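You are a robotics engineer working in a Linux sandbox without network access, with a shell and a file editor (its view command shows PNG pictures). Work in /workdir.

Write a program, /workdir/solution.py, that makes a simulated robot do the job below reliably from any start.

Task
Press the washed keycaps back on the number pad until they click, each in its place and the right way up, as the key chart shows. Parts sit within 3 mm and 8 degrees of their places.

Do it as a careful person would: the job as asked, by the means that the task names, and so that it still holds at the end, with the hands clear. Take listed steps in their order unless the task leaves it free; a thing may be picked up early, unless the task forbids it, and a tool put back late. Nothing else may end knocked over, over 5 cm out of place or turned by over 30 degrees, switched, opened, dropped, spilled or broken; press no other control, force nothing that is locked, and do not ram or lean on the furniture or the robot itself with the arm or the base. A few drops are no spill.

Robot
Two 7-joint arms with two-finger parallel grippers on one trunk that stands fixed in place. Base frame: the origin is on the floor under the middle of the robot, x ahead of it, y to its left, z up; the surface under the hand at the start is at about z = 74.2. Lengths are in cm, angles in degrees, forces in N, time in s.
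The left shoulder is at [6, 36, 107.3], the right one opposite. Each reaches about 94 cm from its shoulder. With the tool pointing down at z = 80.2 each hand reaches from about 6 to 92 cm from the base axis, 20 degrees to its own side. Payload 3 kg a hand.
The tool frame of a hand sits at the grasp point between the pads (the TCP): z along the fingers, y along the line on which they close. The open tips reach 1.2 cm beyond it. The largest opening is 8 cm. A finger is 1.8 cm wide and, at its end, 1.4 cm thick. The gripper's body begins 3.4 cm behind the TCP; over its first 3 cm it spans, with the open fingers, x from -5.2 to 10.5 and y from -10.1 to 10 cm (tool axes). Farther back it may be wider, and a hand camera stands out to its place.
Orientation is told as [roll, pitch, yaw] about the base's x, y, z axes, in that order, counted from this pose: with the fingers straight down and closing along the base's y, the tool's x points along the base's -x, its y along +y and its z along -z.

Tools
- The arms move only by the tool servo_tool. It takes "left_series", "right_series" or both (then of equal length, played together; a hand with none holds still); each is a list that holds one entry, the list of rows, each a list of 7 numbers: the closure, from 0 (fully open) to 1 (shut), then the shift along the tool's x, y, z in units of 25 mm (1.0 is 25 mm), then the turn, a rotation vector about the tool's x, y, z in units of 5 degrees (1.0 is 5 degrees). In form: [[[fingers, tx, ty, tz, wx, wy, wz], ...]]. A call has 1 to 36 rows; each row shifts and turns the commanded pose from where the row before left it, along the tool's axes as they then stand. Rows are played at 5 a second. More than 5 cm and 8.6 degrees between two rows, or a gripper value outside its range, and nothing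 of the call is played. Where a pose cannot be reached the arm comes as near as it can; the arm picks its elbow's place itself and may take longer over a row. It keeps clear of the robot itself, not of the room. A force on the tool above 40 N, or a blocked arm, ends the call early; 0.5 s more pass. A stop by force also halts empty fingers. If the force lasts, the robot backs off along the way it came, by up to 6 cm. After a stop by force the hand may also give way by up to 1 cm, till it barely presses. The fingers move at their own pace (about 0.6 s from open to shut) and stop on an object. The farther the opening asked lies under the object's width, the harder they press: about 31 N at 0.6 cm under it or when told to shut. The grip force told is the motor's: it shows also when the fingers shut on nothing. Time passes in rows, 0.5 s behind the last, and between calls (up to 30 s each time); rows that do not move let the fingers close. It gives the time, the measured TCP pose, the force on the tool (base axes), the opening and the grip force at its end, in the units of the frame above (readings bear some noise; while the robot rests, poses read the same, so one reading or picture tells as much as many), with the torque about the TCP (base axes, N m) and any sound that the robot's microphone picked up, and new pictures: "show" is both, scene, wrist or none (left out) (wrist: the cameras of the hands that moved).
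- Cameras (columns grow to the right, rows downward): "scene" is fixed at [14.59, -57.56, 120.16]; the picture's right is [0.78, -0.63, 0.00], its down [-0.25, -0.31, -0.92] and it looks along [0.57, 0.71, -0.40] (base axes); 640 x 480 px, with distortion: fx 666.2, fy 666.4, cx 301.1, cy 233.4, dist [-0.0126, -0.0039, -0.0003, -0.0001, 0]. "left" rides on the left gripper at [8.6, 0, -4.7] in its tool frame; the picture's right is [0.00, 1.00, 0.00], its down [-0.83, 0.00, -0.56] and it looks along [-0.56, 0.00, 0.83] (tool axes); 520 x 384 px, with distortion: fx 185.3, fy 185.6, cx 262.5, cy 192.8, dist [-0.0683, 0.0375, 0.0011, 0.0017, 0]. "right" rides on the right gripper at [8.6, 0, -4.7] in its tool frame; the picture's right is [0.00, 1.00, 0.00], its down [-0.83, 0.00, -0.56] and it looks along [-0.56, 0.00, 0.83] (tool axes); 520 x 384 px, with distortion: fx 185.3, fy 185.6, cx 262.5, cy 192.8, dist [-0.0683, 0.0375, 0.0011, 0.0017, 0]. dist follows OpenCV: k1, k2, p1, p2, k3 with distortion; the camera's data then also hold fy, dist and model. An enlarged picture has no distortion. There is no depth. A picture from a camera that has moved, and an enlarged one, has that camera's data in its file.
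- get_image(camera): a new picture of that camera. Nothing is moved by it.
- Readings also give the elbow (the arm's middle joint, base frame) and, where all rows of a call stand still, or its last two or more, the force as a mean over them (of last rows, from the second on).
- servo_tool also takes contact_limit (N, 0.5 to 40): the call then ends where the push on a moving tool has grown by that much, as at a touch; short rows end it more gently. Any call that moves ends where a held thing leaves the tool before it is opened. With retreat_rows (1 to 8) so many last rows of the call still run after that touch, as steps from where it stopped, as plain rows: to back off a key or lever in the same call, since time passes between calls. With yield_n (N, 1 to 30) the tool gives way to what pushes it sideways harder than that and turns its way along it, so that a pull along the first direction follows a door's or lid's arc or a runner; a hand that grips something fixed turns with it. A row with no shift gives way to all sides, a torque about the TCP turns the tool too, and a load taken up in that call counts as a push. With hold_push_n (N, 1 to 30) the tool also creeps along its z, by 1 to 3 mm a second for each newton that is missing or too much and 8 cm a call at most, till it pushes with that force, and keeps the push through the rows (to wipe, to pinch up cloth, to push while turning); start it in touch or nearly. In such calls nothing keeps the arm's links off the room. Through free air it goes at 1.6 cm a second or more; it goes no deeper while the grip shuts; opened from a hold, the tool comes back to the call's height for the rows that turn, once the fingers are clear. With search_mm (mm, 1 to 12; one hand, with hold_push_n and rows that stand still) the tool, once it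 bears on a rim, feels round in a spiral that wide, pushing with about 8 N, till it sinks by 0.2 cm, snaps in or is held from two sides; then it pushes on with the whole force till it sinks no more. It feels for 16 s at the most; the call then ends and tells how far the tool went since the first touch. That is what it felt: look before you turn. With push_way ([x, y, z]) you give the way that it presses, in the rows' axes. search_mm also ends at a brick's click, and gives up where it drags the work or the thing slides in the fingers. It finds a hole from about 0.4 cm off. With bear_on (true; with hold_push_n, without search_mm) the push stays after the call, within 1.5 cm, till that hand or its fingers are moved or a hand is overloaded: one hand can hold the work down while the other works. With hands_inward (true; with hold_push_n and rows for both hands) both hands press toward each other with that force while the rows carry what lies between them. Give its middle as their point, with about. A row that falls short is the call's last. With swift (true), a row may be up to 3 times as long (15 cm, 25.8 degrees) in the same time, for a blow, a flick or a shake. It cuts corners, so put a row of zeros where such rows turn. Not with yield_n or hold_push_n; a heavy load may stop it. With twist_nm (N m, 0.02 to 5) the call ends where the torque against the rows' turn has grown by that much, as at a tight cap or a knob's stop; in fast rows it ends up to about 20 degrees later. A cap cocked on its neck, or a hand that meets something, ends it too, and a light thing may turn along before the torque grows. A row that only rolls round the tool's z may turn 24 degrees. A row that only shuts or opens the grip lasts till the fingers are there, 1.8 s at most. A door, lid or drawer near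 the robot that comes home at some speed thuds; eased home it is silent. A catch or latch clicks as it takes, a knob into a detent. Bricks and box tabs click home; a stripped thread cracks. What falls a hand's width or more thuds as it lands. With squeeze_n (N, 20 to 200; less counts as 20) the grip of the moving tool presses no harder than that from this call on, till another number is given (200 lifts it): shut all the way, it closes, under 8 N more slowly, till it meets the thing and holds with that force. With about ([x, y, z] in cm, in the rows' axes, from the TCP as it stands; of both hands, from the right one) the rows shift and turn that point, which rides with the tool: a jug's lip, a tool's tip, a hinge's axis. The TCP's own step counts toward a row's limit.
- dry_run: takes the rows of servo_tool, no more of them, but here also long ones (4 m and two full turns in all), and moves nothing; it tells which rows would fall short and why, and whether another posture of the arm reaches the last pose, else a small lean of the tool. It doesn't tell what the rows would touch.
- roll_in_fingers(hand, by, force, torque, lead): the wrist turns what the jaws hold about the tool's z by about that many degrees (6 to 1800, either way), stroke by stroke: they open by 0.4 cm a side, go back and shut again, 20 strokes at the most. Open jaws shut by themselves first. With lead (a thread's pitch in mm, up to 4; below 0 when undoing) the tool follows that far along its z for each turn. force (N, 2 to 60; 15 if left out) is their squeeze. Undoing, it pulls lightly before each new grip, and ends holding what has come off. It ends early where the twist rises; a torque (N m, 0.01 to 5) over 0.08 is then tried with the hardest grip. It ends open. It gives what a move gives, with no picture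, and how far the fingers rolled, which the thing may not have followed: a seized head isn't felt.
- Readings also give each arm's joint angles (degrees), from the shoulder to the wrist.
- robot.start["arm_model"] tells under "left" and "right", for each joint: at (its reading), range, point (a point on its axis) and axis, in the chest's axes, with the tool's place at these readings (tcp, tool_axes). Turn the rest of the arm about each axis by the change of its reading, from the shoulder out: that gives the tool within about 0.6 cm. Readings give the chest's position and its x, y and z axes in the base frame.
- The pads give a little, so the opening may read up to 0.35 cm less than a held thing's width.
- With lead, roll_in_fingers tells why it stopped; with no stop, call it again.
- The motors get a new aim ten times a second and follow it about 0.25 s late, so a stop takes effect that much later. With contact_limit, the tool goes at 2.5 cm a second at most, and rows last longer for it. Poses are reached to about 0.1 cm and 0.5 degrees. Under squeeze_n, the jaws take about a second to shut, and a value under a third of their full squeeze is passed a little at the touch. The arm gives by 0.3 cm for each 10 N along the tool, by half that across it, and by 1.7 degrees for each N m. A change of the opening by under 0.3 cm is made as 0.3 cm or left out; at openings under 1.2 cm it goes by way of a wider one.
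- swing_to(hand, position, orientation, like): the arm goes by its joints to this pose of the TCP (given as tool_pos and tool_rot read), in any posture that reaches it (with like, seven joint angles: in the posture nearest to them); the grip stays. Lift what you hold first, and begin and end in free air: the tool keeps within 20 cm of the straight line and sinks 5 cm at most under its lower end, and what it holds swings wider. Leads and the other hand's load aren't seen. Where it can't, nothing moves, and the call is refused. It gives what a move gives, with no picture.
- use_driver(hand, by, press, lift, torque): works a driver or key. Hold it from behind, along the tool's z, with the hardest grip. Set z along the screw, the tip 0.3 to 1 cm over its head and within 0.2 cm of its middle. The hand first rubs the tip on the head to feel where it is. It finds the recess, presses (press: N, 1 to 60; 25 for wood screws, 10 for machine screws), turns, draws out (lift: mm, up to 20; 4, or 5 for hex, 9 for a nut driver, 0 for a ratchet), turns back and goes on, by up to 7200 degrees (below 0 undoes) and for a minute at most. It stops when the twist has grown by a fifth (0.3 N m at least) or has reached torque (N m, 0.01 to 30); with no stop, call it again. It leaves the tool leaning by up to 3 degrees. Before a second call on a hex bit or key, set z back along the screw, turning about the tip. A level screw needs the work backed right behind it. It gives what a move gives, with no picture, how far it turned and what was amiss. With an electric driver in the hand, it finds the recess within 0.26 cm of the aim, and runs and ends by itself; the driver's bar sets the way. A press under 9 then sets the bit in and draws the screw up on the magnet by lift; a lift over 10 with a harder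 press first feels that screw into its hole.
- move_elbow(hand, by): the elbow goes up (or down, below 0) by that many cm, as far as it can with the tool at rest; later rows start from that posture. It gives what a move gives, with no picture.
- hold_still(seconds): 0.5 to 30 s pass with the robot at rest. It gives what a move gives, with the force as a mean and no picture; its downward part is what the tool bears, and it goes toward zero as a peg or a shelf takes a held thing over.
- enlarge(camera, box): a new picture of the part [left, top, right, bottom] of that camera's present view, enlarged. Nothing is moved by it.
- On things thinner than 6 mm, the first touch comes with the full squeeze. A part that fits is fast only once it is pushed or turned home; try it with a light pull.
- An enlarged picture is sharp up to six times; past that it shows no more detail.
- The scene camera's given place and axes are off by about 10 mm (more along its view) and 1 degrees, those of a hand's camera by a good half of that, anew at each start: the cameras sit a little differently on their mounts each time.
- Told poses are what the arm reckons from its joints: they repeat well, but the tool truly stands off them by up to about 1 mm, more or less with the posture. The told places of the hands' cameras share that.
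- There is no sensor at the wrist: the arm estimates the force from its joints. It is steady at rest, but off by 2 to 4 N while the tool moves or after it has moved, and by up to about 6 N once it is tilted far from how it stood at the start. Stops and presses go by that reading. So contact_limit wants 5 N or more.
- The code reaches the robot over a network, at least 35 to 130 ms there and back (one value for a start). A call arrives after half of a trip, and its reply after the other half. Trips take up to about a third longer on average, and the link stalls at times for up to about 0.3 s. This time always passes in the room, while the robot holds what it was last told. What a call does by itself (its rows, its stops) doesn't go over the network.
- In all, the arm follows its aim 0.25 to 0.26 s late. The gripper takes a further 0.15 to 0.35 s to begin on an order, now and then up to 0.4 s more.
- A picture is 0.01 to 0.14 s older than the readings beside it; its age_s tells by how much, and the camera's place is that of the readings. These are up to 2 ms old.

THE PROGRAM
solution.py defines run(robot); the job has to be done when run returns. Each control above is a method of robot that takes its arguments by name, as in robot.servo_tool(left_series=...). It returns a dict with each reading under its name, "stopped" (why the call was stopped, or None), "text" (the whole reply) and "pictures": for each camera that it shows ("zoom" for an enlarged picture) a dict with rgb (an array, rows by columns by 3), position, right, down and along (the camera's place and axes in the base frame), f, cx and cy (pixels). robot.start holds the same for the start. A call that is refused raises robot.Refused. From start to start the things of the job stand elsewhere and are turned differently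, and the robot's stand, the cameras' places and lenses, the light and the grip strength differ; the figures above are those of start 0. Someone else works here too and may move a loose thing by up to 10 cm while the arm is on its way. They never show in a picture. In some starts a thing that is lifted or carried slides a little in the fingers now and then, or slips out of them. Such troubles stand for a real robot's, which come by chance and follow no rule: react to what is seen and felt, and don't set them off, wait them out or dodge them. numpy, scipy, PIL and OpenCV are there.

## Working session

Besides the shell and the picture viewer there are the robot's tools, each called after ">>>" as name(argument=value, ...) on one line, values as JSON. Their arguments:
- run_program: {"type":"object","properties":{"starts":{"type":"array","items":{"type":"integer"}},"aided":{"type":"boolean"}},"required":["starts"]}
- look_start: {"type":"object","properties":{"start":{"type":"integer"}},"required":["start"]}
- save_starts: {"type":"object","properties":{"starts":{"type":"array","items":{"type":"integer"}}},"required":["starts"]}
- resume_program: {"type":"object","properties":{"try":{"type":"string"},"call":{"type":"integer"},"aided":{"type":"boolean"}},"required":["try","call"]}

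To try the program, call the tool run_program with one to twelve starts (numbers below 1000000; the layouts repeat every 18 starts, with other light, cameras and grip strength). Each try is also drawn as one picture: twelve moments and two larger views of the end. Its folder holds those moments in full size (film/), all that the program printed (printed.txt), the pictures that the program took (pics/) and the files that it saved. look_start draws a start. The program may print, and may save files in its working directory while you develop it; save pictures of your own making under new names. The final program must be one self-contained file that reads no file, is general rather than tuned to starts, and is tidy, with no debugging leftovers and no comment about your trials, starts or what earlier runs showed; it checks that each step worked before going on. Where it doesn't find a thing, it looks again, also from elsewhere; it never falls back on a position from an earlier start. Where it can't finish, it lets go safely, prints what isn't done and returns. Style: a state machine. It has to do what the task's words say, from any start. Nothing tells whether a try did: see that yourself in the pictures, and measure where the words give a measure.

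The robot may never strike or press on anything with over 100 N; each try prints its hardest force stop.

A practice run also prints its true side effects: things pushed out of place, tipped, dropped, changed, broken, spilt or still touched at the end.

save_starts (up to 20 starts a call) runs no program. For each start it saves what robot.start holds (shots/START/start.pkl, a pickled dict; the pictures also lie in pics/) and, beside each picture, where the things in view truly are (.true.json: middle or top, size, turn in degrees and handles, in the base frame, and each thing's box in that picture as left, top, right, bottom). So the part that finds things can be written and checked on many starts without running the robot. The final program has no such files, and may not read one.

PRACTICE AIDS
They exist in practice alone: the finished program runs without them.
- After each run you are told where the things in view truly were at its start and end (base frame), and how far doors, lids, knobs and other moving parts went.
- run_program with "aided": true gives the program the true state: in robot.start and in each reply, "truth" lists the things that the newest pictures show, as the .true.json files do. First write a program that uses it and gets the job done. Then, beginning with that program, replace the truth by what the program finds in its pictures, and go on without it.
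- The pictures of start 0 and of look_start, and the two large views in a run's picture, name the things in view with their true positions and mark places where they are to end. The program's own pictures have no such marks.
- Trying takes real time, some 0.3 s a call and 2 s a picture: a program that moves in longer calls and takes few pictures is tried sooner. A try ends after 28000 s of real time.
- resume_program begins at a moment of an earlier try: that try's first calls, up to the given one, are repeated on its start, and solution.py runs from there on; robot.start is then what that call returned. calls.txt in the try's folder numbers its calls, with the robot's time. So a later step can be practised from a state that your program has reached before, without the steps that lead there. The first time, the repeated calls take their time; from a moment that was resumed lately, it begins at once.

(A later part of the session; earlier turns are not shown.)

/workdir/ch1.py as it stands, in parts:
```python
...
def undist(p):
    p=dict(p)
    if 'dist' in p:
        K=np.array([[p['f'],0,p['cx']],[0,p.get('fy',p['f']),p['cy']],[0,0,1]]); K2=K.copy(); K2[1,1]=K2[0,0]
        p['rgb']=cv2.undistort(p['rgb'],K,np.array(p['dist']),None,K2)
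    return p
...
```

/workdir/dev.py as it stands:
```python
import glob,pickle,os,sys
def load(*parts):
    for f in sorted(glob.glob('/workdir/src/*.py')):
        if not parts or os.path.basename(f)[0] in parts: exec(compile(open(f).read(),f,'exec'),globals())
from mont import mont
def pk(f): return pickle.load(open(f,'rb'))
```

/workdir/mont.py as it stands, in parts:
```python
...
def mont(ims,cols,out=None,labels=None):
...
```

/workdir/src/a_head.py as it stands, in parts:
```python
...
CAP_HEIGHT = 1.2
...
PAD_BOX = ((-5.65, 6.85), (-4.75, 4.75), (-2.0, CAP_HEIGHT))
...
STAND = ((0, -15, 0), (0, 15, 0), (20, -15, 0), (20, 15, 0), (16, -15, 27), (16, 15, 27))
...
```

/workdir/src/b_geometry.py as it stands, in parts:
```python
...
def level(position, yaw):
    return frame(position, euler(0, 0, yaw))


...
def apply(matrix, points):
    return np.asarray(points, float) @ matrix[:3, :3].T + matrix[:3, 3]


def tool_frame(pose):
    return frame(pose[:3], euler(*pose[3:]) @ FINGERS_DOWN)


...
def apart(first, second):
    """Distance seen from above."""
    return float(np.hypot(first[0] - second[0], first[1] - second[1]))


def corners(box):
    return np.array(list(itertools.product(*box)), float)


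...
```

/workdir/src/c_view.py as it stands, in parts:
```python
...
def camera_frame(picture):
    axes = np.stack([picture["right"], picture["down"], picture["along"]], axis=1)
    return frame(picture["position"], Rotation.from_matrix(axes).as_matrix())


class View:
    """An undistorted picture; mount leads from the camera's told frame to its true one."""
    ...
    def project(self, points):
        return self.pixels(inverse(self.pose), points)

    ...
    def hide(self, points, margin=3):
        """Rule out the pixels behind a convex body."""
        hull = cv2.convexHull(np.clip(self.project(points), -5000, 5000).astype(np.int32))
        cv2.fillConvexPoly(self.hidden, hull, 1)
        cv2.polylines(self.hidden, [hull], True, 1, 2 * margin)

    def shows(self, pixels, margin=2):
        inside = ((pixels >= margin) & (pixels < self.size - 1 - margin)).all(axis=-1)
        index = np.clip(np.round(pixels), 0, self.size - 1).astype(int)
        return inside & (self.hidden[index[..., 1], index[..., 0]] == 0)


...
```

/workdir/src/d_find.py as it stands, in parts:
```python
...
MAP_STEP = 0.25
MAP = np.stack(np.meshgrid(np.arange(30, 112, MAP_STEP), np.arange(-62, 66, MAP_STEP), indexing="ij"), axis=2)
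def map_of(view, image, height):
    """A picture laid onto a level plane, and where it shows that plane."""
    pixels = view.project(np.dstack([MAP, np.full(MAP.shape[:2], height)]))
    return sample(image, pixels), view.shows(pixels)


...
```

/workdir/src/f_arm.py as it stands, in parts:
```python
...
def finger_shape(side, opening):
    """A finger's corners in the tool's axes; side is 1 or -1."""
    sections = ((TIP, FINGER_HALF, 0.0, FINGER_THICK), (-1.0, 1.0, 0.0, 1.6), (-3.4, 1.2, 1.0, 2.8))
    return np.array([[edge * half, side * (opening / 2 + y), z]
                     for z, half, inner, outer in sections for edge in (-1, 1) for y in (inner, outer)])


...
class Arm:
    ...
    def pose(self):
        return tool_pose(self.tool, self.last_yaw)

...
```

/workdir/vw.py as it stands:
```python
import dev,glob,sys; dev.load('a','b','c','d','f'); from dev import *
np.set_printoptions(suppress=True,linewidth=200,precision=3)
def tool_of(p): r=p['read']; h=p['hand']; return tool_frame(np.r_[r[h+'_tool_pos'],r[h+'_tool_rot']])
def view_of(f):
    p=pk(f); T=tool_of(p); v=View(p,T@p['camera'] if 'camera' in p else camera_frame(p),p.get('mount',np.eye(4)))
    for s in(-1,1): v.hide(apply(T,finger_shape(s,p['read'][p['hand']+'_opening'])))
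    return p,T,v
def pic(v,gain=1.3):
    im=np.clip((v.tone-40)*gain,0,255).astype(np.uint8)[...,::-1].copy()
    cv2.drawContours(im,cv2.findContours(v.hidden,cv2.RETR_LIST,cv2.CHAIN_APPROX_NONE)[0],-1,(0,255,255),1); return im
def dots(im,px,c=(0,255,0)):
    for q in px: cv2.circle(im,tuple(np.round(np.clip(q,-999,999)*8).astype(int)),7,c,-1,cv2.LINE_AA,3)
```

View /workdir/start0/pics/000_scene.png

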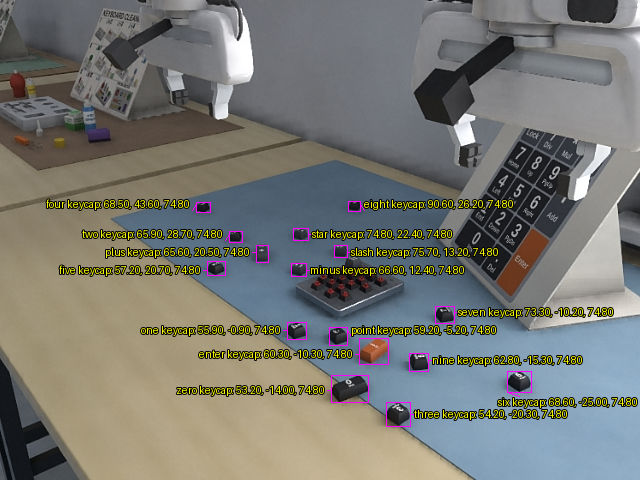

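```bash
cd /workdir && cat mont.py; ls runs/010_start12 | head -130 | tr '\n' ' '; grep -l -i "blackhat\|MORPH_CLOSE" *.py; python3 -c "
import dev; dev.load('a','b','c','d','f'); from dev import *
ims=[cv2.resize(pk(f'shots/{L}/start.pkl')['pictures']['scene']['rgb'][100:,:,::-1].copy(),(400,238)) for L in range(18)]
mont(ims,4,'v/a.png',list(range(18)))
s=pk('shots/0/start.pkl'); print(s['arm_model']['left']['range'],s['arm_model']['right']['range'])
for L in range(18):
    s=pk(f'shots/{L}/start.pkl'); print(L,s['chest position'],s['left_tool_pos'],s['right_tool_pos'])
"
```

```text
import sys,cv2,numpy as np
def mont(ims,cols,out=None,labels=None):
    h=max(i.shape[0] for i in ims); w=max(i.shape[1] for i in ims)
    rows=(len(ims)+cols-1)//cols
    M=np.zeros((rows*h,cols*w,3),np.uint8)
    for k,i in enumerate(ims):
        if i.ndim==2: i=cv2.cvtColor(i,cv2.COLOR_GRAY2BGR)
        y,x=k//cols*h,k%cols*w
        M[y:y+i.shape[0],x:x+i.shape[1]]=i
        if labels: cv2.putText(M,str(labels[k]),(x+2,y+11),0,0.4,(0,255,255),1)
    if out: cv2.imwrite(out,M)
    return M
if __name__=='__main__':
    mont([cv2.imread(f) for f in sys.argv[3:]],int(sys.argv[2]),sys.argv[1],[f.split('/')[-1] for f in sys.argv[3:]])
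000_wide.pkl 001_wide.pkl 002_pad.pkl 003_pad.pkl 004_pad.pkl 005_pad.pkl 006_pad.pkl 007_pad.pkl 008_pad.pkl 009_pad.pkl 010_wide.pkl 011_pad.pkl 012_pad.pkl 013_pad.pkl 014_pad.pkl 015_pad.pkl 016_pad.pkl 017_pad.pkl 018_wide.pkl 019_sweep.pkl 020_sweep.pkl 021_cap_slash.pkl 022_cap_slash.pkl 023_cap_slash.pkl 024_cap_slash.pkl 025_cap_slash.pkl 026_cap_star.pkl 027_cap_star.pkl 028_cap_star.pkl 029_cap_star.pkl 030_cap_star.pkl 031_cap_minus.pkl 032_cap_minus.pkl 033_cap_minus.pkl 034_cap_minus.pkl 035_cap_minus.pkl 036_cap_eight.pkl 037_cap_eight.pkl 038_cap_eight.pkl 039_cap_eight.pkl 040_cap_eight.pkl 041_cap_plus.pkl 042_cap_plus.pkl 043_cap_plus.pkl 044_cap_plus.pkl 045_cap_plus.pkl 046_cap_four.pkl 047_cap_four.pkl 048_cap_four.pkl 049_cap_four.pkl 050_cap_four.pkl 051_cap_five.pkl 052_cap_five.pkl 053_cap_five.pkl 054_cap_five.pkl 055_cap_five.pkl 056_cap_two.pkl 057_cap_two.pkl 058_cap_two.pkl 059_cap_two.pkl 060_cap_two.pkl 061_cap_numlock.pkl 062_cap_numlock.pkl 063_cap_numlock.pkl 064_cap_numlock.pkl 065_cap_numlock.pkl 066_sweep.pkl 067_sweep.pkl 068_cap_seven.pkl 069_cap_seven.pkl 070_cap_seven.pkl 071_cap_seven.pkl 072_cap_seven.pkl 073_cap_nine.pkl 074_cap_nine.pkl 075_cap_nine.pkl 076_cap_nine.pkl 077_cap_nine.pkl 078_cap_six.pkl 079_cap_six.pkl 080_cap_six.pkl 081_cap_six.pkl 082_cap_six.pkl 083_cap_one.pkl 084_cap_one.pkl 085_cap_one.pkl 086_cap_one.pkl 087_cap_one.pkl 088_cap_three.pkl 089_cap_three.pkl 090_cap_three.pkl 091_cap_three.pkl 092_cap_three.pkl 093_cap_enter.pkl 094_cap_enter.pkl 095_cap_enter.pkl 096_cap_enter.pkl 097_cap_enter.pkl 098_cap_zero.pkl 099_cap_zero.pkl 100_cap_zero.pkl 101_cap_zero.pkl 102_cap_zero.pkl 103_cap_point.pkl 104_cap_point.pkl 105_cap_point.pkl 106_cap_point.pkl 107_cap_point.pkl calls.txt film film.png mounts.pkl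 pics printed.txt solution.py geo1.py
solution.py
[[-164.0, 164.0], [-99.0, 99.0], [-164.0, 164.0], [6.0, 174.0], [-164.0, 164.0], [-33.0, 179.0], [-209.0, 119.0]] [[-164.0, 164.0], [-99.0, 99.0], [-164.0, 164.0], [6.0, 174.0], [-164.0, 164.0], [-33.0, 179.0], [-209.0, 119.0]]
0 [0.01, 0.01, 107.28] [52.19, 13.31, 102.1] [55.46, -29.97, 103.97]
1 [-0.0, -0.01, 107.3] [49.28, 17.98, 102.86] [56.79, -31.8, 101.96]
2 [-0.01, 0.01, 107.3] [59.8, 18.82, 99.68] [52.3, -35.77, 100.75]
3 [-0.02, -0.01, 107.3] [63.92, 26.53, 98.67] [51.43, -26.94, 103.4]
4 [-0.0, -0.0, 107.3] [51.55, 31.4, 108.96] [58.03, -22.25, 98.91]
5 [0.0, -0.0, 107.3] [51.04, 19.9, 106.3] [60.37, -26.46, 99.93]
6 [0.0, 0.02, 107.31] [56.74, 31.16, 107.5] [59.07, -28.18, 106.44]
7 [0.01, 0.02, 107.3] [58.56, 28.54, 102.75] [64.55, -25.72, 99.86]
8 [-0.01, -0.0, 107.3] [59.21, 14.38, 108.89] [55.12, -31.31, 109.0]
9 [-0.01, 0.01, 107.3] [67.38, 12.92, 104.32] [57.67, -32.29, 99.66]
10 [-0.01, 0.01, 107.31] [58.96, 31.16, 102.27] [49.95, -20.61, 104.43]
11 [-0.01, 0.01, 107.3] [57.89, 26.03, 99.76] [51.4, -20.71, 108.51]
12 [-0.01, 0.0, 107.29] [59.62, 17.12, 106.77] [56.59, -25.61, 106.18]
13 [-0.0, -0.02, 107.3] [48.55, 16.7, 107.02] [44.15, -32.42, 103.91]
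14 [0.01, 0.0, 107.31] [57.67, 21.63, 105.9] [60.65, -25.22, 98.16]
15 [0.01, 0.01, 107.31] [58.48, 30.72, 102.14] [61.87, -21.05, 101.68]
16 [-0.02, 0.0, 107.32] [57.02, 21.68, 101.49] [53.21, -30.61, 108.47]
17 [-0.01, 0.01, 107.3] [57.78, 16.3, 105.98] [46.27, -22.68, 106.96]
```

View /workdir/v/a.png

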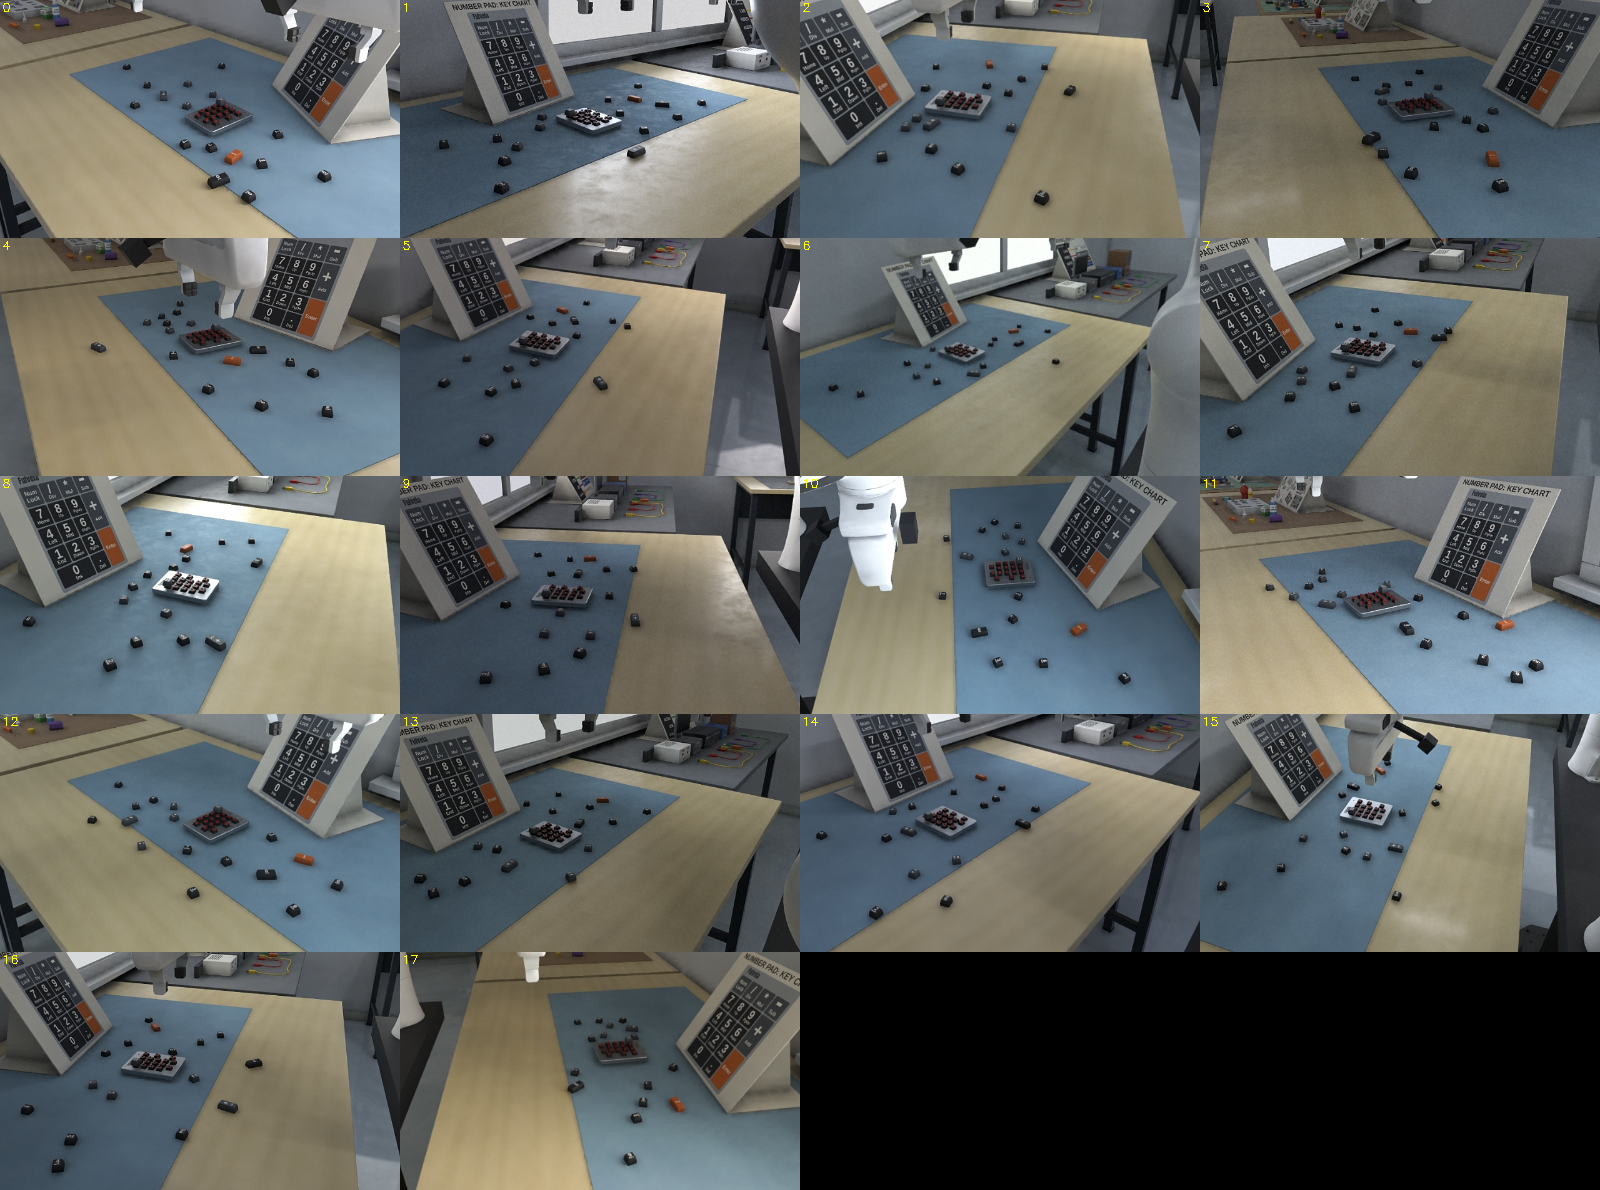

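```bash
cd /workdir && cat ch1.py | head -20; cat >> src/d_find.py <<'EOF'


def dark_spots(view, table):
    """The places of the cap-sized spots that are darker than the table around them."""
    plan, shown = map_of(view, cv2.GaussianBlur(view.rgb[..., 2], (0, 0), 0.7), table + CAP_HEIGHT / 2)
    size = 2 * int(2.6 / MAP_STEP) + 1
    around = cv2.morphologyEx(plan, cv2.MORPH_CLOSE, cv2.getStructuringElement(cv2.MORPH_ELLIPSE, (size, size)))
    dark = ndimage.binary_fill_holes(ndimage.binary_closing(plan < 0.7 * around))
    labels, count = ndimage.label(ndimage.binary_opening(dark, np.ones((4, 4))))
    spots = []
    for label in range(1, count + 1):
        patch = labels == label
        if 1.8 < patch.sum() * MAP_STEP ** 2 < 24 and shown[ndimage.binary_dilation(patch, iterations=2)].all():
            spots.append(np.r_[MAP[patch].mean(axis=0), table])
    return spots
EOF
cat > blob1.py <<'EOF'
from vw import *
import time
from ch1 import undist
ims=[]
def show(v,truth,tag):
    t=time.time(); S=dark_spots(v,74.2); t=time.time()-t
    im=v.rgb.astype(np.uint8)[...,::-1].copy(); im[v.hidden>0]//=2
    for s in S: cv2.circle(im,tuple(v.project(s+[0,0,.6]).astype(int)),10,(0,255,0),1)
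    C=np.array([c['centre'] for c in truth]); vis=v.shows(v.project(C),8)
    d=np.array([min([apart(c,s) for s in S]+[9]) for c in C[vis]]); rng=np.array([apart(c,v.pose[:3,3]) for c in C[vis]])
    print(tag,len(S),'vis',vis.sum(),'missed',[(int(r)) for r,x in zip(rng,d) if x>2.5],'err',d[d<2.5].round(1),round(t,2)); ims.append(im)
for n in('019','020','066','067'):
    p,T,v=view_of(f'runs/010_start12/{n}_sweep.pkl'); show(v,p['truth'],n)
TR=pk('truth.pkl')
for L in (1,3,8,9):
  for h in 'left','right':
    s=pk(f'shots/{L}/start.pkl'); p=undist(s['pictures'][h]); v=View(p,camera_frame(p),np.eye(4)); T=tool_frame(np.r_[s[h+'_tool_pos'],s[h+'_tool_rot']])
    for sd in(-1,1): v.hide(apply(T,finger_shape(sd,8)))
    show(v,list(TR[L].values()),f'{L}{h}')
mont(ims,3,'v/a.png')
EOF
python3 blob1.py
```

```text
import dev; dev.load('a','b','c'); from dev import *
np.set_printoptions(suppress=True,linewidth=200,precision=3)
M=pk('mounts0.pkl')
def undist(p):
    p=dict(p)
    if 'dist' in p:
        K=np.array([[p['f'],0,p['cx']],[0,p.get('fy',p['f']),p['cy']],[0,0,1]]); K2=K.copy(); K2[1,1]=K2[0,0]
        p['rgb']=cv2.undistort(p['rgb'],K,np.array(p['dist']),None,K2)
    return p
if __name__=='__main__':
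    ims=[]
    for n in 'chartR0','chartR1':
        p=pk(f'runs/009_start0/{n}.pkl'); print({k:v for k,v in p.items() if k not in('rgb','read','truth')})
        v=View(undist(p),M['right'][0])
        im=cv2.resize(v.rgb.astype(np.uint8)[...,::-1],None,fx=2,fy=2,interpolation=cv2.INTER_CUBIC); ims.append(im)
    mont(ims,1,'v/a.png')
019 18 vis 15 missed [] err [0.5 0.5 0.4 0.5 0.3 0.2 0.6 0.2 0.7 0.5 0.6 0.8 0.6 0.9 0.5] 0.06
020 10 vis 6 missed [5] err [0.2 0.2 0.1 0.3 0.2] 0.04
066 15 vis 12 missed [] err [0.6 0.5 0.7 0.4 0.4 0.7 0.5 0.4 0.7 0.3 0.2 0.2] 0.05
067 5 vis 5 missed [13] err [0.1 0.2 0.1 0.1] 0.03
1left 22 vis 16 missed [] err [1.2 1.4 1.4 1.2 1.4 0.8 1.2 1.3 1.3 0.5 1.3 1.2 1.1 1.1 0.7 1.1] 0.06
1right 15 vis 10 missed [] err [1.  1.1 0.8 0.7 0.6 0.9 0.8 0.5 0.3 0.5] 0.05
3left 13 vis 12 missed [] err [1.4 0.8 1.1 1.3 0.8 1.  0.6 0.8 1.5 0.8 0.4 1.4] 0.05
3right 23 vis 13 missed [49] err [1.1 0.4 0.6 0.3 0.5 1.1 0.4 0.4 0.5 0.3 0.1 0.5] 0.06
8left 24 vis 16 missed [17, 13] err [1.3 1.  1.5 1.  1.8 0.8 0.5 1.7 1.2 0.5 1.8 1.5 1.1 1.3] 0.05
8right 24 vis 14 missed [73, 15] err [2.1 2.3 2.3 1.5 1.7 2.3 2.2 2.  1.4 1.4 1.1 1.6] 0.06
9left 20 vis 14 missed [9] err [1.5 1.4 1.4 2.  1.8 1.7 1.4 1.7 1.7 1.8 1.2 1.7 1.4] 0.05
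9right 12 vis 10 missed [] err [0.5 0.3 0.6 0.3 0.3 0.4 0.1 0.2 0.3 0.3] 0.04
```

View /workdir/v/a.png

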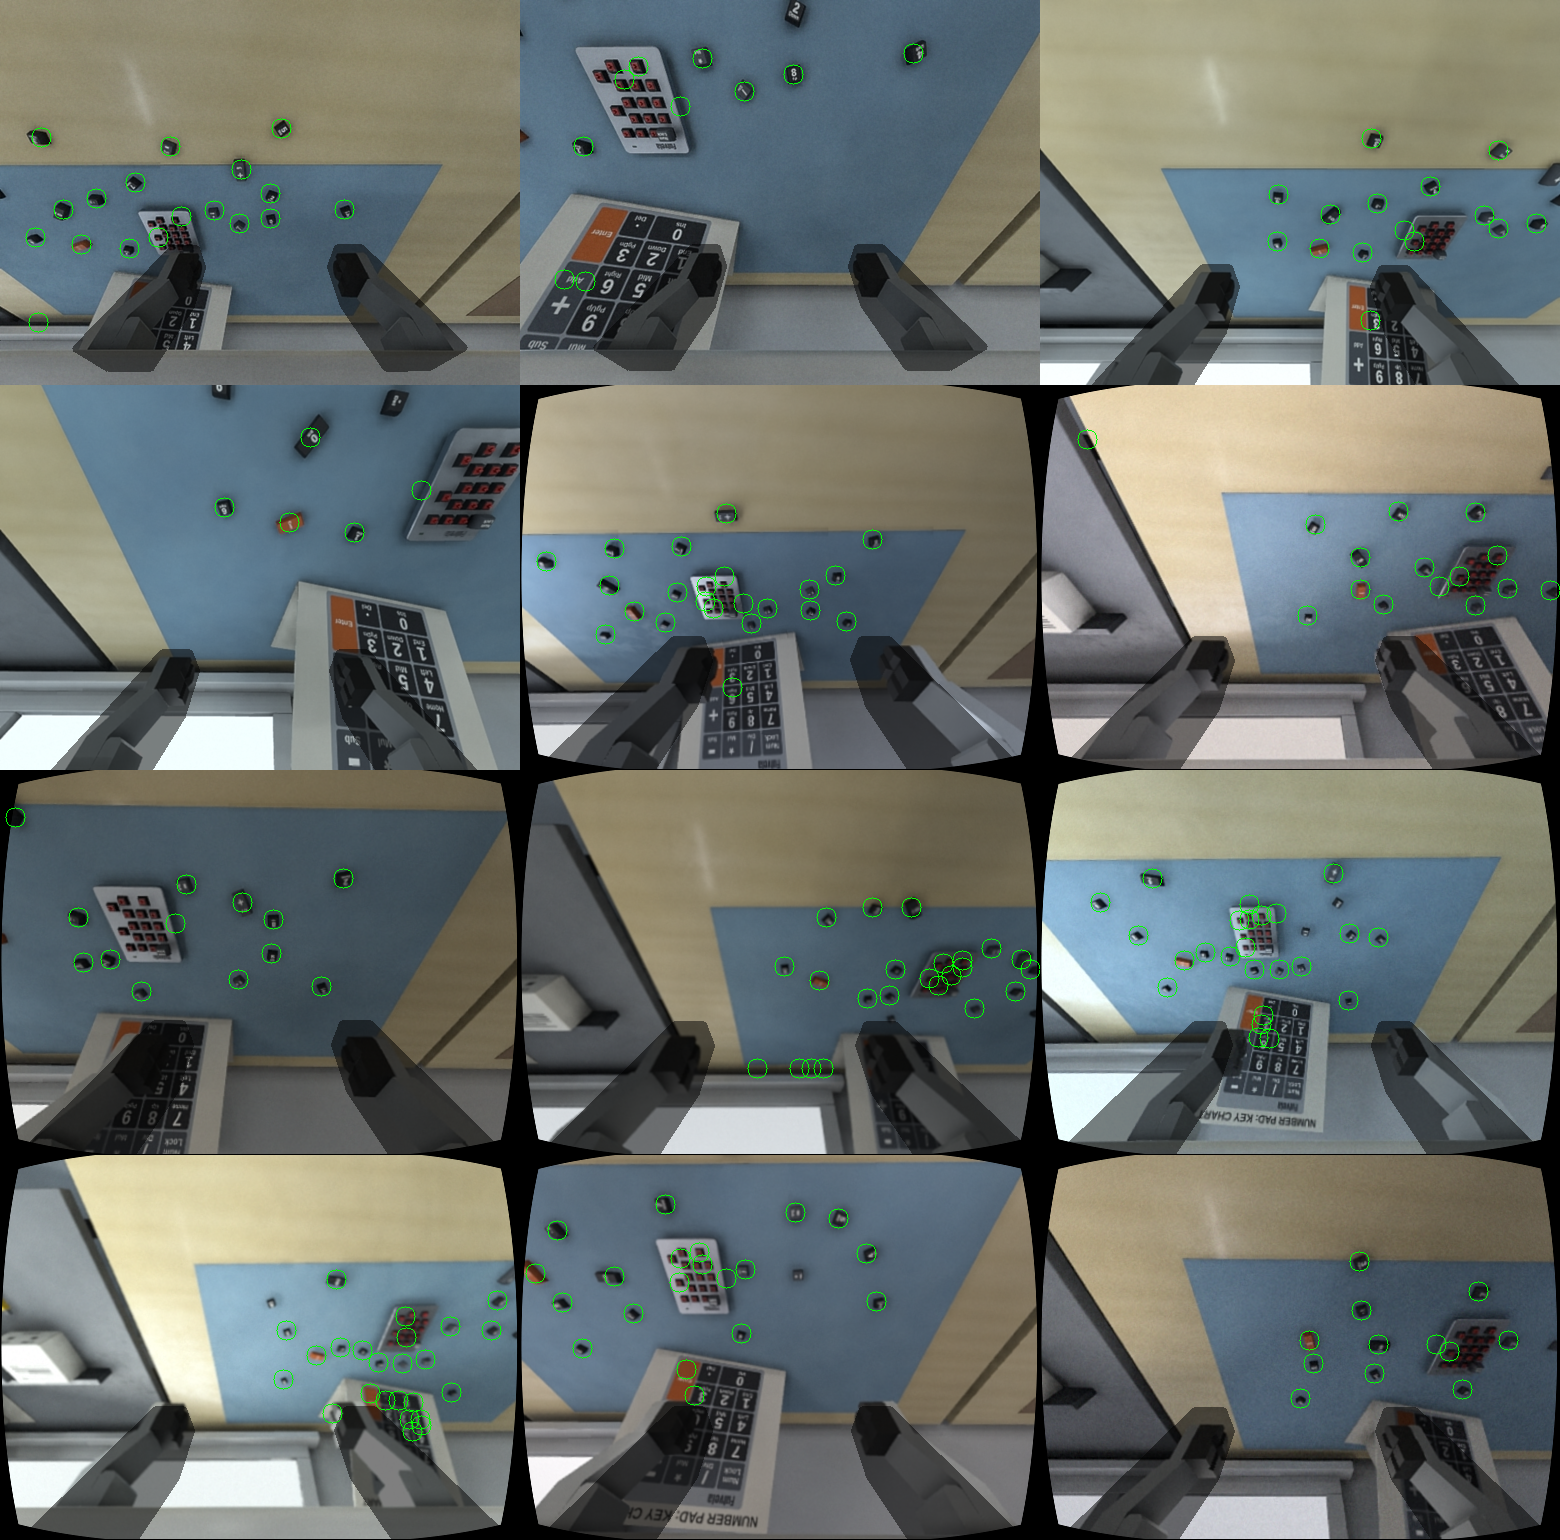

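```bash
cd /workdir && python3 - <<'EOF'
s=open('src/d_find.py').read()
i=s.index('def dark_spots')
s=s[:i]+'''def loose_spots(view, table):
    """The places of the cap-sized spots that stand out from the table around them."""
    plan, shown = map_of(view, cv2.GaussianBlur(view.rgb, (0, 0), 0.6), table + CAP_HEIGHT / 2)
    around = cv2.medianBlur(plan.astype(np.uint8), 2 * int(3.5 / MAP_STEP) + 1)
    unlike = np.abs(np.log((plan + 10) / (around + 10.0))).max(axis=2) > 0.25
    labels, count = ndimage.label(ndimage.binary_opening(
        ndimage.binary_fill_holes(ndimage.binary_closing(unlike & shown)), np.ones((4, 4))))
    spots = []
    for label in range(1, count + 1):
        patch = labels == label
        if 2.2 < patch.sum() * MAP_STEP ** 2 < 24 and shown[ndimage.binary_dilation(patch)].all():
            spots.append(np.r_[MAP[patch].mean(axis=0), table])
    return spots
'''
open('src/d_find.py','w').write(s)
s=open('blob1.py').read().replace('dark_spots','loose_spots')
s=s.replace("    t=time.time(); S=","    LY=pk('lay.pkl')[L]; v.hide(apply(LY['chart'],np.array(STAND))); v.hide(apply(level(LY['pad'],0),corners(PAD_BOX)))\n    t=time.time(); S=").replace("for n in(","L=12\nfor n in(")
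open('blob1.py','w').write(s)
EOF
python3 blob1.py
```

```text
019 17 vis 15 missed [] err [0.3 0.3 0.4 0.2 0.2 0.2 0.3 0.2 0.5 0.4 0.4 0.4 0.4 0.2 0.4] 0.06
020 5 vis 6 missed [5] err [0.2 0.2 0.1 0.2 0.3] 0.04
066 13 vis 12 missed [] err [0.5 0.5 0.5 0.3 0.3 0.3 0.3 0.3 0.3 0.2 0.2 0.2] 0.05
067 5 vis 5 missed [13] err [0.2 0.1 0.2 0.1] 0.04
1left 18 vis 16 missed [36] err [1.2 1.3 1.3 1.  1.3 0.7 1.3 1.3 1.3 0.6 1.2 1.2 0.6 0.8 1.1] 0.06
1right 11 vis 9 missed [51] err [0.8 0.4 0.4 0.7 0.6 0.4 0.4 0.6] 0.05
3left 13 vis 9 missed [30] err [1.4 1.1 1.3 0.8 1.  1.5 0.8 1.4] 0.06
3right 11 vis 11 missed [49, 46, 55] err [0.6 0.1 0.3 0.5 0.5 0.3 0.  0.5] 0.05
8left 17 vis 15 missed [] err [1.1 0.9 0.8 1.5 1.  1.6 0.8 0.7 0.5 1.8 1.1 0.5 1.6 1.3 1.2] 0.06
8right 19 vis 14 missed [54, 73, 45] err [2.  2.2 1.4 1.7 2.3 2.3 1.1 1.2 1.4 1.2 1.6] 0.06
9left 16 vis 14 missed [44] err [1.5 1.6 1.4 1.4 1.6 1.8 1.5 1.5 1.5 1.6 1.6 1.5 1.3] 0.06
9right 11 vis 9 missed [] err [0.3 0.5 0.3 0.2 0.4 0.1 0.2 0.4 0.2] 0.05
```

View /workdir/v/a.png

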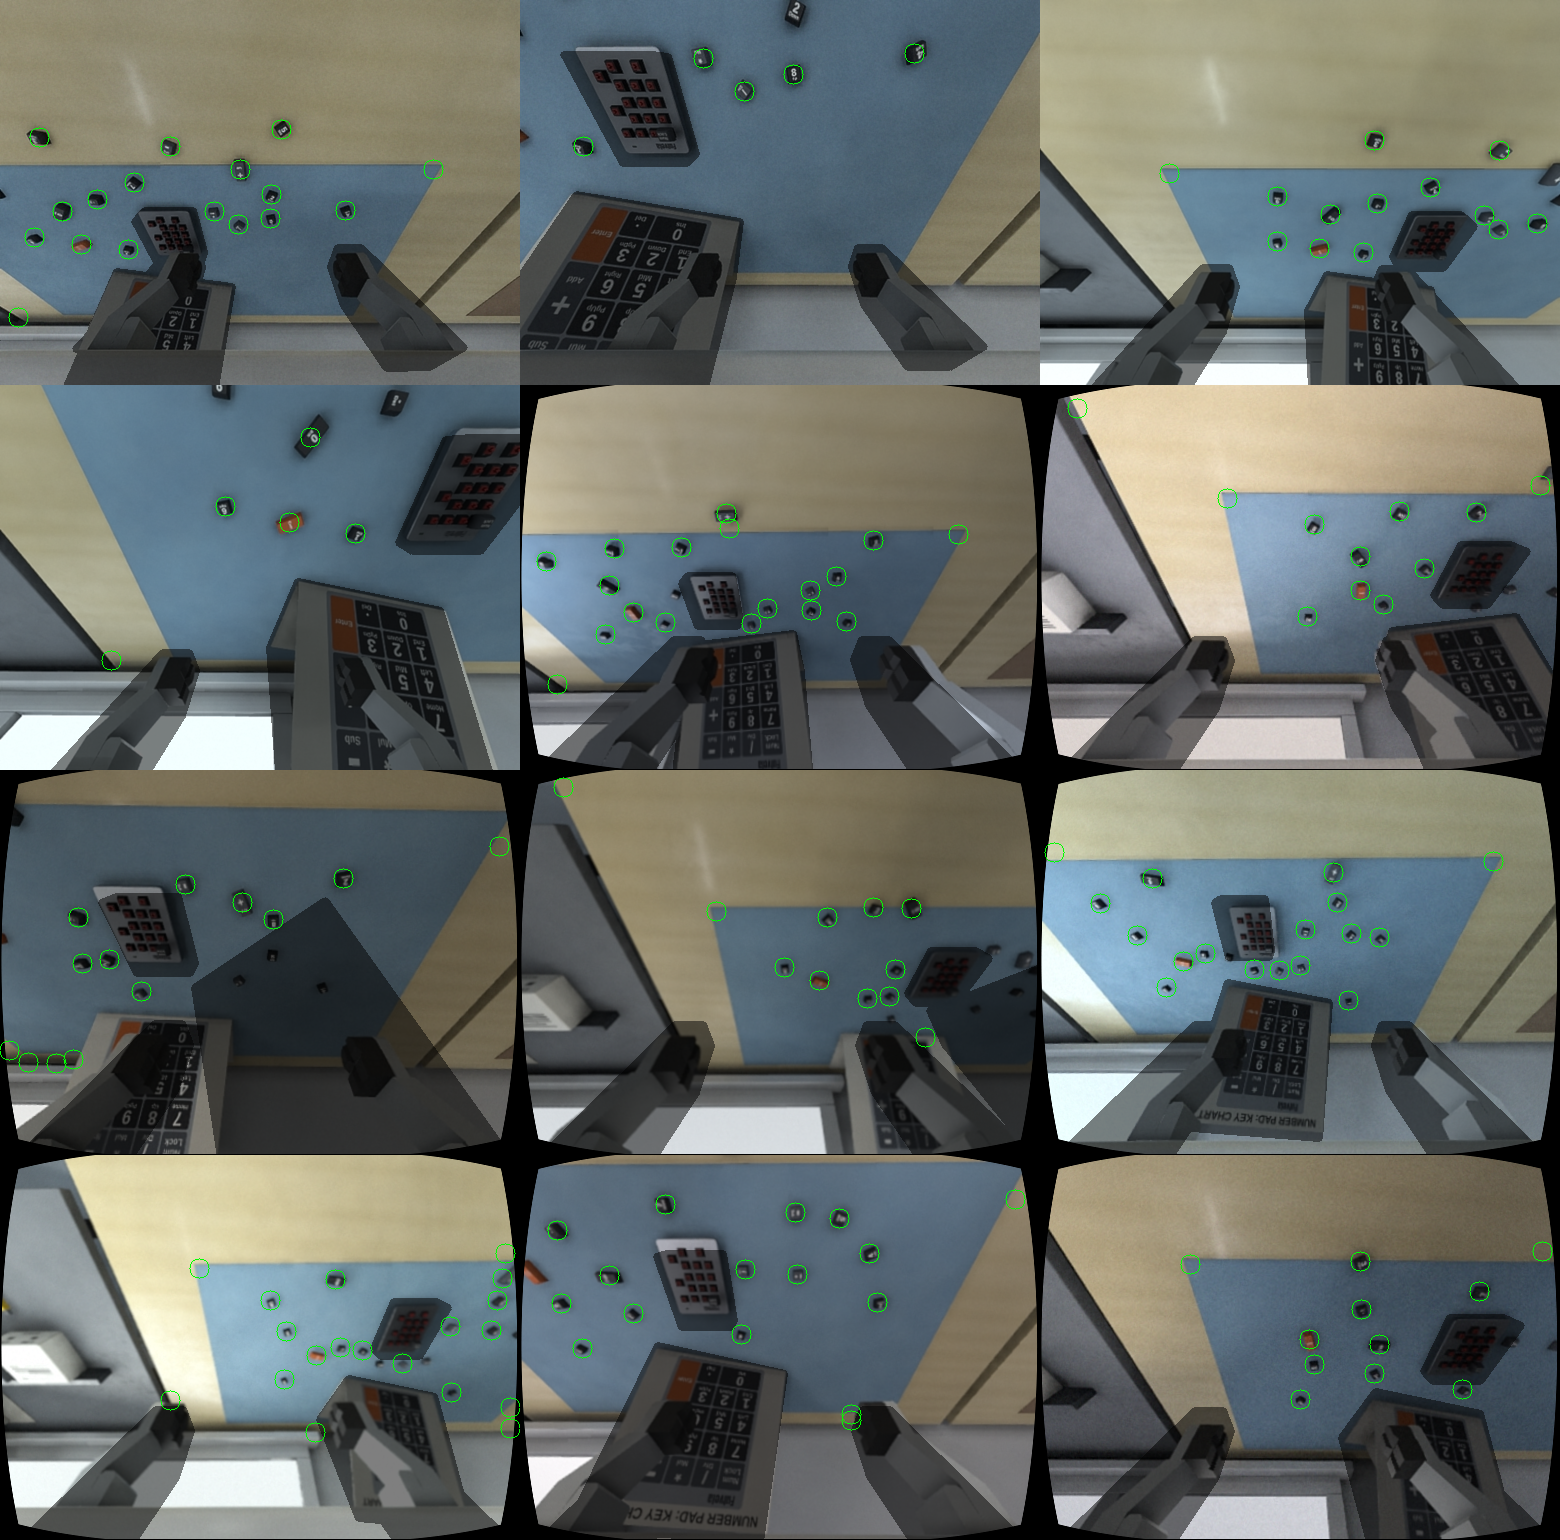

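```bash
cd /workdir && df -h . | tail -1; du -sh runs/*; ls runs/011_start12/pics | head -8; head -c 1500 runs/011_start12/calls.txt; cat runs/011_start12/pics/$(ls runs/011_start12/pics | grep json | sed -n 6p)
```

```text
/dev/vda        252G  1.9G   80G   3% /
1.1M	runs/002_start1
17M	runs/003_start0
25M	runs/004_start0
38M	runs/005_start0
24M	runs/006_start0
34M	runs/007_start0
21M	runs/008_start0
112M	runs/009_start0
92M	runs/010_start12
113M	runs/011_start12
4.7M	runs/012_start12
000_left.json
000_left.png
000_right.json
000_right.png
000_scene.json
000_scene.png
005_zoom.json
005_zoom.png
1 2.6 s servo_tool
2 4.5 s servo_tool
3 7.7 s servo_tool
4 7.8 s enlarge
5 7.9 s enlarge
6 11.4 s servo_tool
7 15.2 s servo_tool
8 15.3 s enlarge
9 16.7 s servo_tool
10 16.8 s enlarge
11 19.8 s servo_tool
12 19.9 s enlarge
13 21.3 s servo_tool
14 21.4 s enlarge
15 26.2 s servo_tool
16 26.3 s enlarge
17 27.7 s servo_tool
18 27.8 s enlarge
19 31.2 s servo_tool
20 31.4 s enlarge
21 33.0 s servo_tool
22 33.1 s enlarge
23 34.9 s servo_tool
24 35.0 s enlarge
25 38.4 s servo_tool
26 42.4 s servo_tool
27 42.5 s enlarge
28 45.5 s servo_tool
29 45.6 s enlarge
30 47.0 s servo_tool
31 47.1 s enlarge
32 51.9 s servo_tool
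33 52.0 s enlarge
34 53.4 s servo_tool
35 53.5 s enlarge
36 56.9 s servo_tool
37 57.0 s enlarge
38 58.6 s servo_tool
39 58.7 s enlarge
40 60.5 s servo_tool
41 60.6 s enlarge
42 64.0 s servo_tool
43 67.6 s servo_tool
44 67.7 s enlarge
45 68.5 s servo_tool
46 69.9 s servo_tool
47 70.8 s servo_tool
48 72.8 s servo_tool
49 74.4 s servo_tool
50 74.5 s enlarge
51 76.3 s servo_tool
52 76.4 s enlarge
53 77.8 s servo_tool
54 78.7 s servo_tool
55 79.7 s servo_tool
56 80.7 s servo_tool
57 81.7 s servo_tool
58 82.6 s servo_tool
59 82.7 s enlarge
60 84.3 s servo_tool
61 86.1 s servo_tool
62 86.2 s enlarge
63 87.0 s servo_tool
64 88.4 s servo_tool
65 89.4 s servo_tool
66 91.1 s servo_tool
67 92.8 s servo_tool
68 92.8 s enlarge
69 94.1 s servo_tool
70 94.1 s enlarge
71 95.5 s servo_tool
72 96.5 s servo_tool
73 96.6 s enlarge
74 98.4 s servo_tool
75 100.2 s servo_tool
76 100.2 s enlarge
{"position": [60.09, 5.25, 89.77], "right": [0.2321, 0.9727, 0.0005], "down": [0.8075, -0.193, 0.5574], "along": [0.5423, -0.129, -0.8302], "f": 531.2, "cx": 296.6, "cy": 233.9, "age_s": 0.031}
```

```bash
cd /workdir && grep -n "snap" -r runs/*/printed.txt | head -10; grep -n -B12 -A6 "snap" runs/007_start0/printed.txt | cut -c1-220 | head -70
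```

```text
runs/007_start0/printed.txt:37:    TEXT ['heard: snap']
25-     minus_s09 [([71.7, 0.1, 76.6], 90.0, 1, [76.0, 77.3])]
26-mv [71.71  0.12 77.31] [  0   0 -90] -> 29.7 [71.7, 0.14, 77.38] [0.1, 0.0, -90.2] F [-0.5, -0.5, 3.5] open 1.74 30.8 stop None
27-     minus_s10 [([71.7, 0.1, 76.6], 90.0, 1, [75.9, 77.2])]
28-mv [71.71  0.12 77.21] [  0   0 -90] -> 31.3 [71.7, 0.14, 77.37] [0.1, 0.0, -90.2] F [-1.4, 0.1, 5.8] open 1.74 31.0 stop None
29-     minus_s11 [([71.7, 0.1, 76.6], 90.0, 1, [75.9, 77.2])]
30-mv [71.71  0.12 77.11] [  0   0 -90] -> 32.8 [71.7, 0.14, 77.36] [0.1, 0.0, -90.2] F [-2.4, 0.8, 7.4] open 1.74 30.7 stop None
31-     minus_s12 [([71.7, 0.1, 76.5], 90.0, 1, [75.9, 77.2])]
32-mv [71.71  0.12 76.91] [  0   0 -90] -> 34.4 [71.7, 0.14, 77.36] [0.1, 0.0, -90.2] F [-3.4, 1.3, 9.5] open 1.74 31.0 stop None
33-     minus_s13 [([71.7, 0.1, 76.5], 90.0, 1, [75.9, 77.2])]
34-mv [71.71  0.12 76.71] [  0   0 -90] -> 35.9 [71.7, 0.14, 77.35] [0.1, 0.0, -90.2] F [-5.0, 2.3, 12.9] open 1.74 31.2 stop None
35-     minus_s14 [([71.7, 0.1, 76.5], 90.0, 1, [75.9, 77.2])]
36-mv [71.71  0.12 76.51] [  0   0 -90] -> 37.5 [71.68, 0.18, 77.27] [0.1, 0.1, -90.2] F [-6.8, 2.8, 15.2] open 1.74 31.7 stop None
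37:    TEXT ['heard: snap']
38-     minus_s15 [([71.7, 0.1, 76.4], 90.0, 0, [75.8, 77.1])]
39-mv [71.71  0.12 76.31] [  0   0 -90] -> 39.1 [71.68, 0.18, 77.26] [0.1, 0.1, -90.2] F [-7.7, 3.2, 18.4] open 1.74 31.3 stop None
40-     minus_s16 [([71.7, 0.1, 76.4], 90.0, 0, [75.8, 77.1])]
41-mv [71.71  0.12 77.71] [  0   0 -90] -> 41.0 [71.69, 0.15, 77.62] [0.0, 0.1, -90.2] F [-0.9, -2.6, -2.6] open 1.74 30.8 stop None
42-mv [71.71  0.12 77.71] [  0   0 -90] -> 42.9 [71.66, 0.14, 77.69] [0.0, 0.1, -90.2] F [-1.5, -1.2, 0.3] open 2.44 0.1 stop None
43-mv [71.71  0.12 82.  ] [  0   0 -90] -> 44.5 [71.72, 0.13, 82.02] [0.0, 0.1, -90.2] F [-0.1, 0.4, 0.3] open 2.44 0.1 stop None
```

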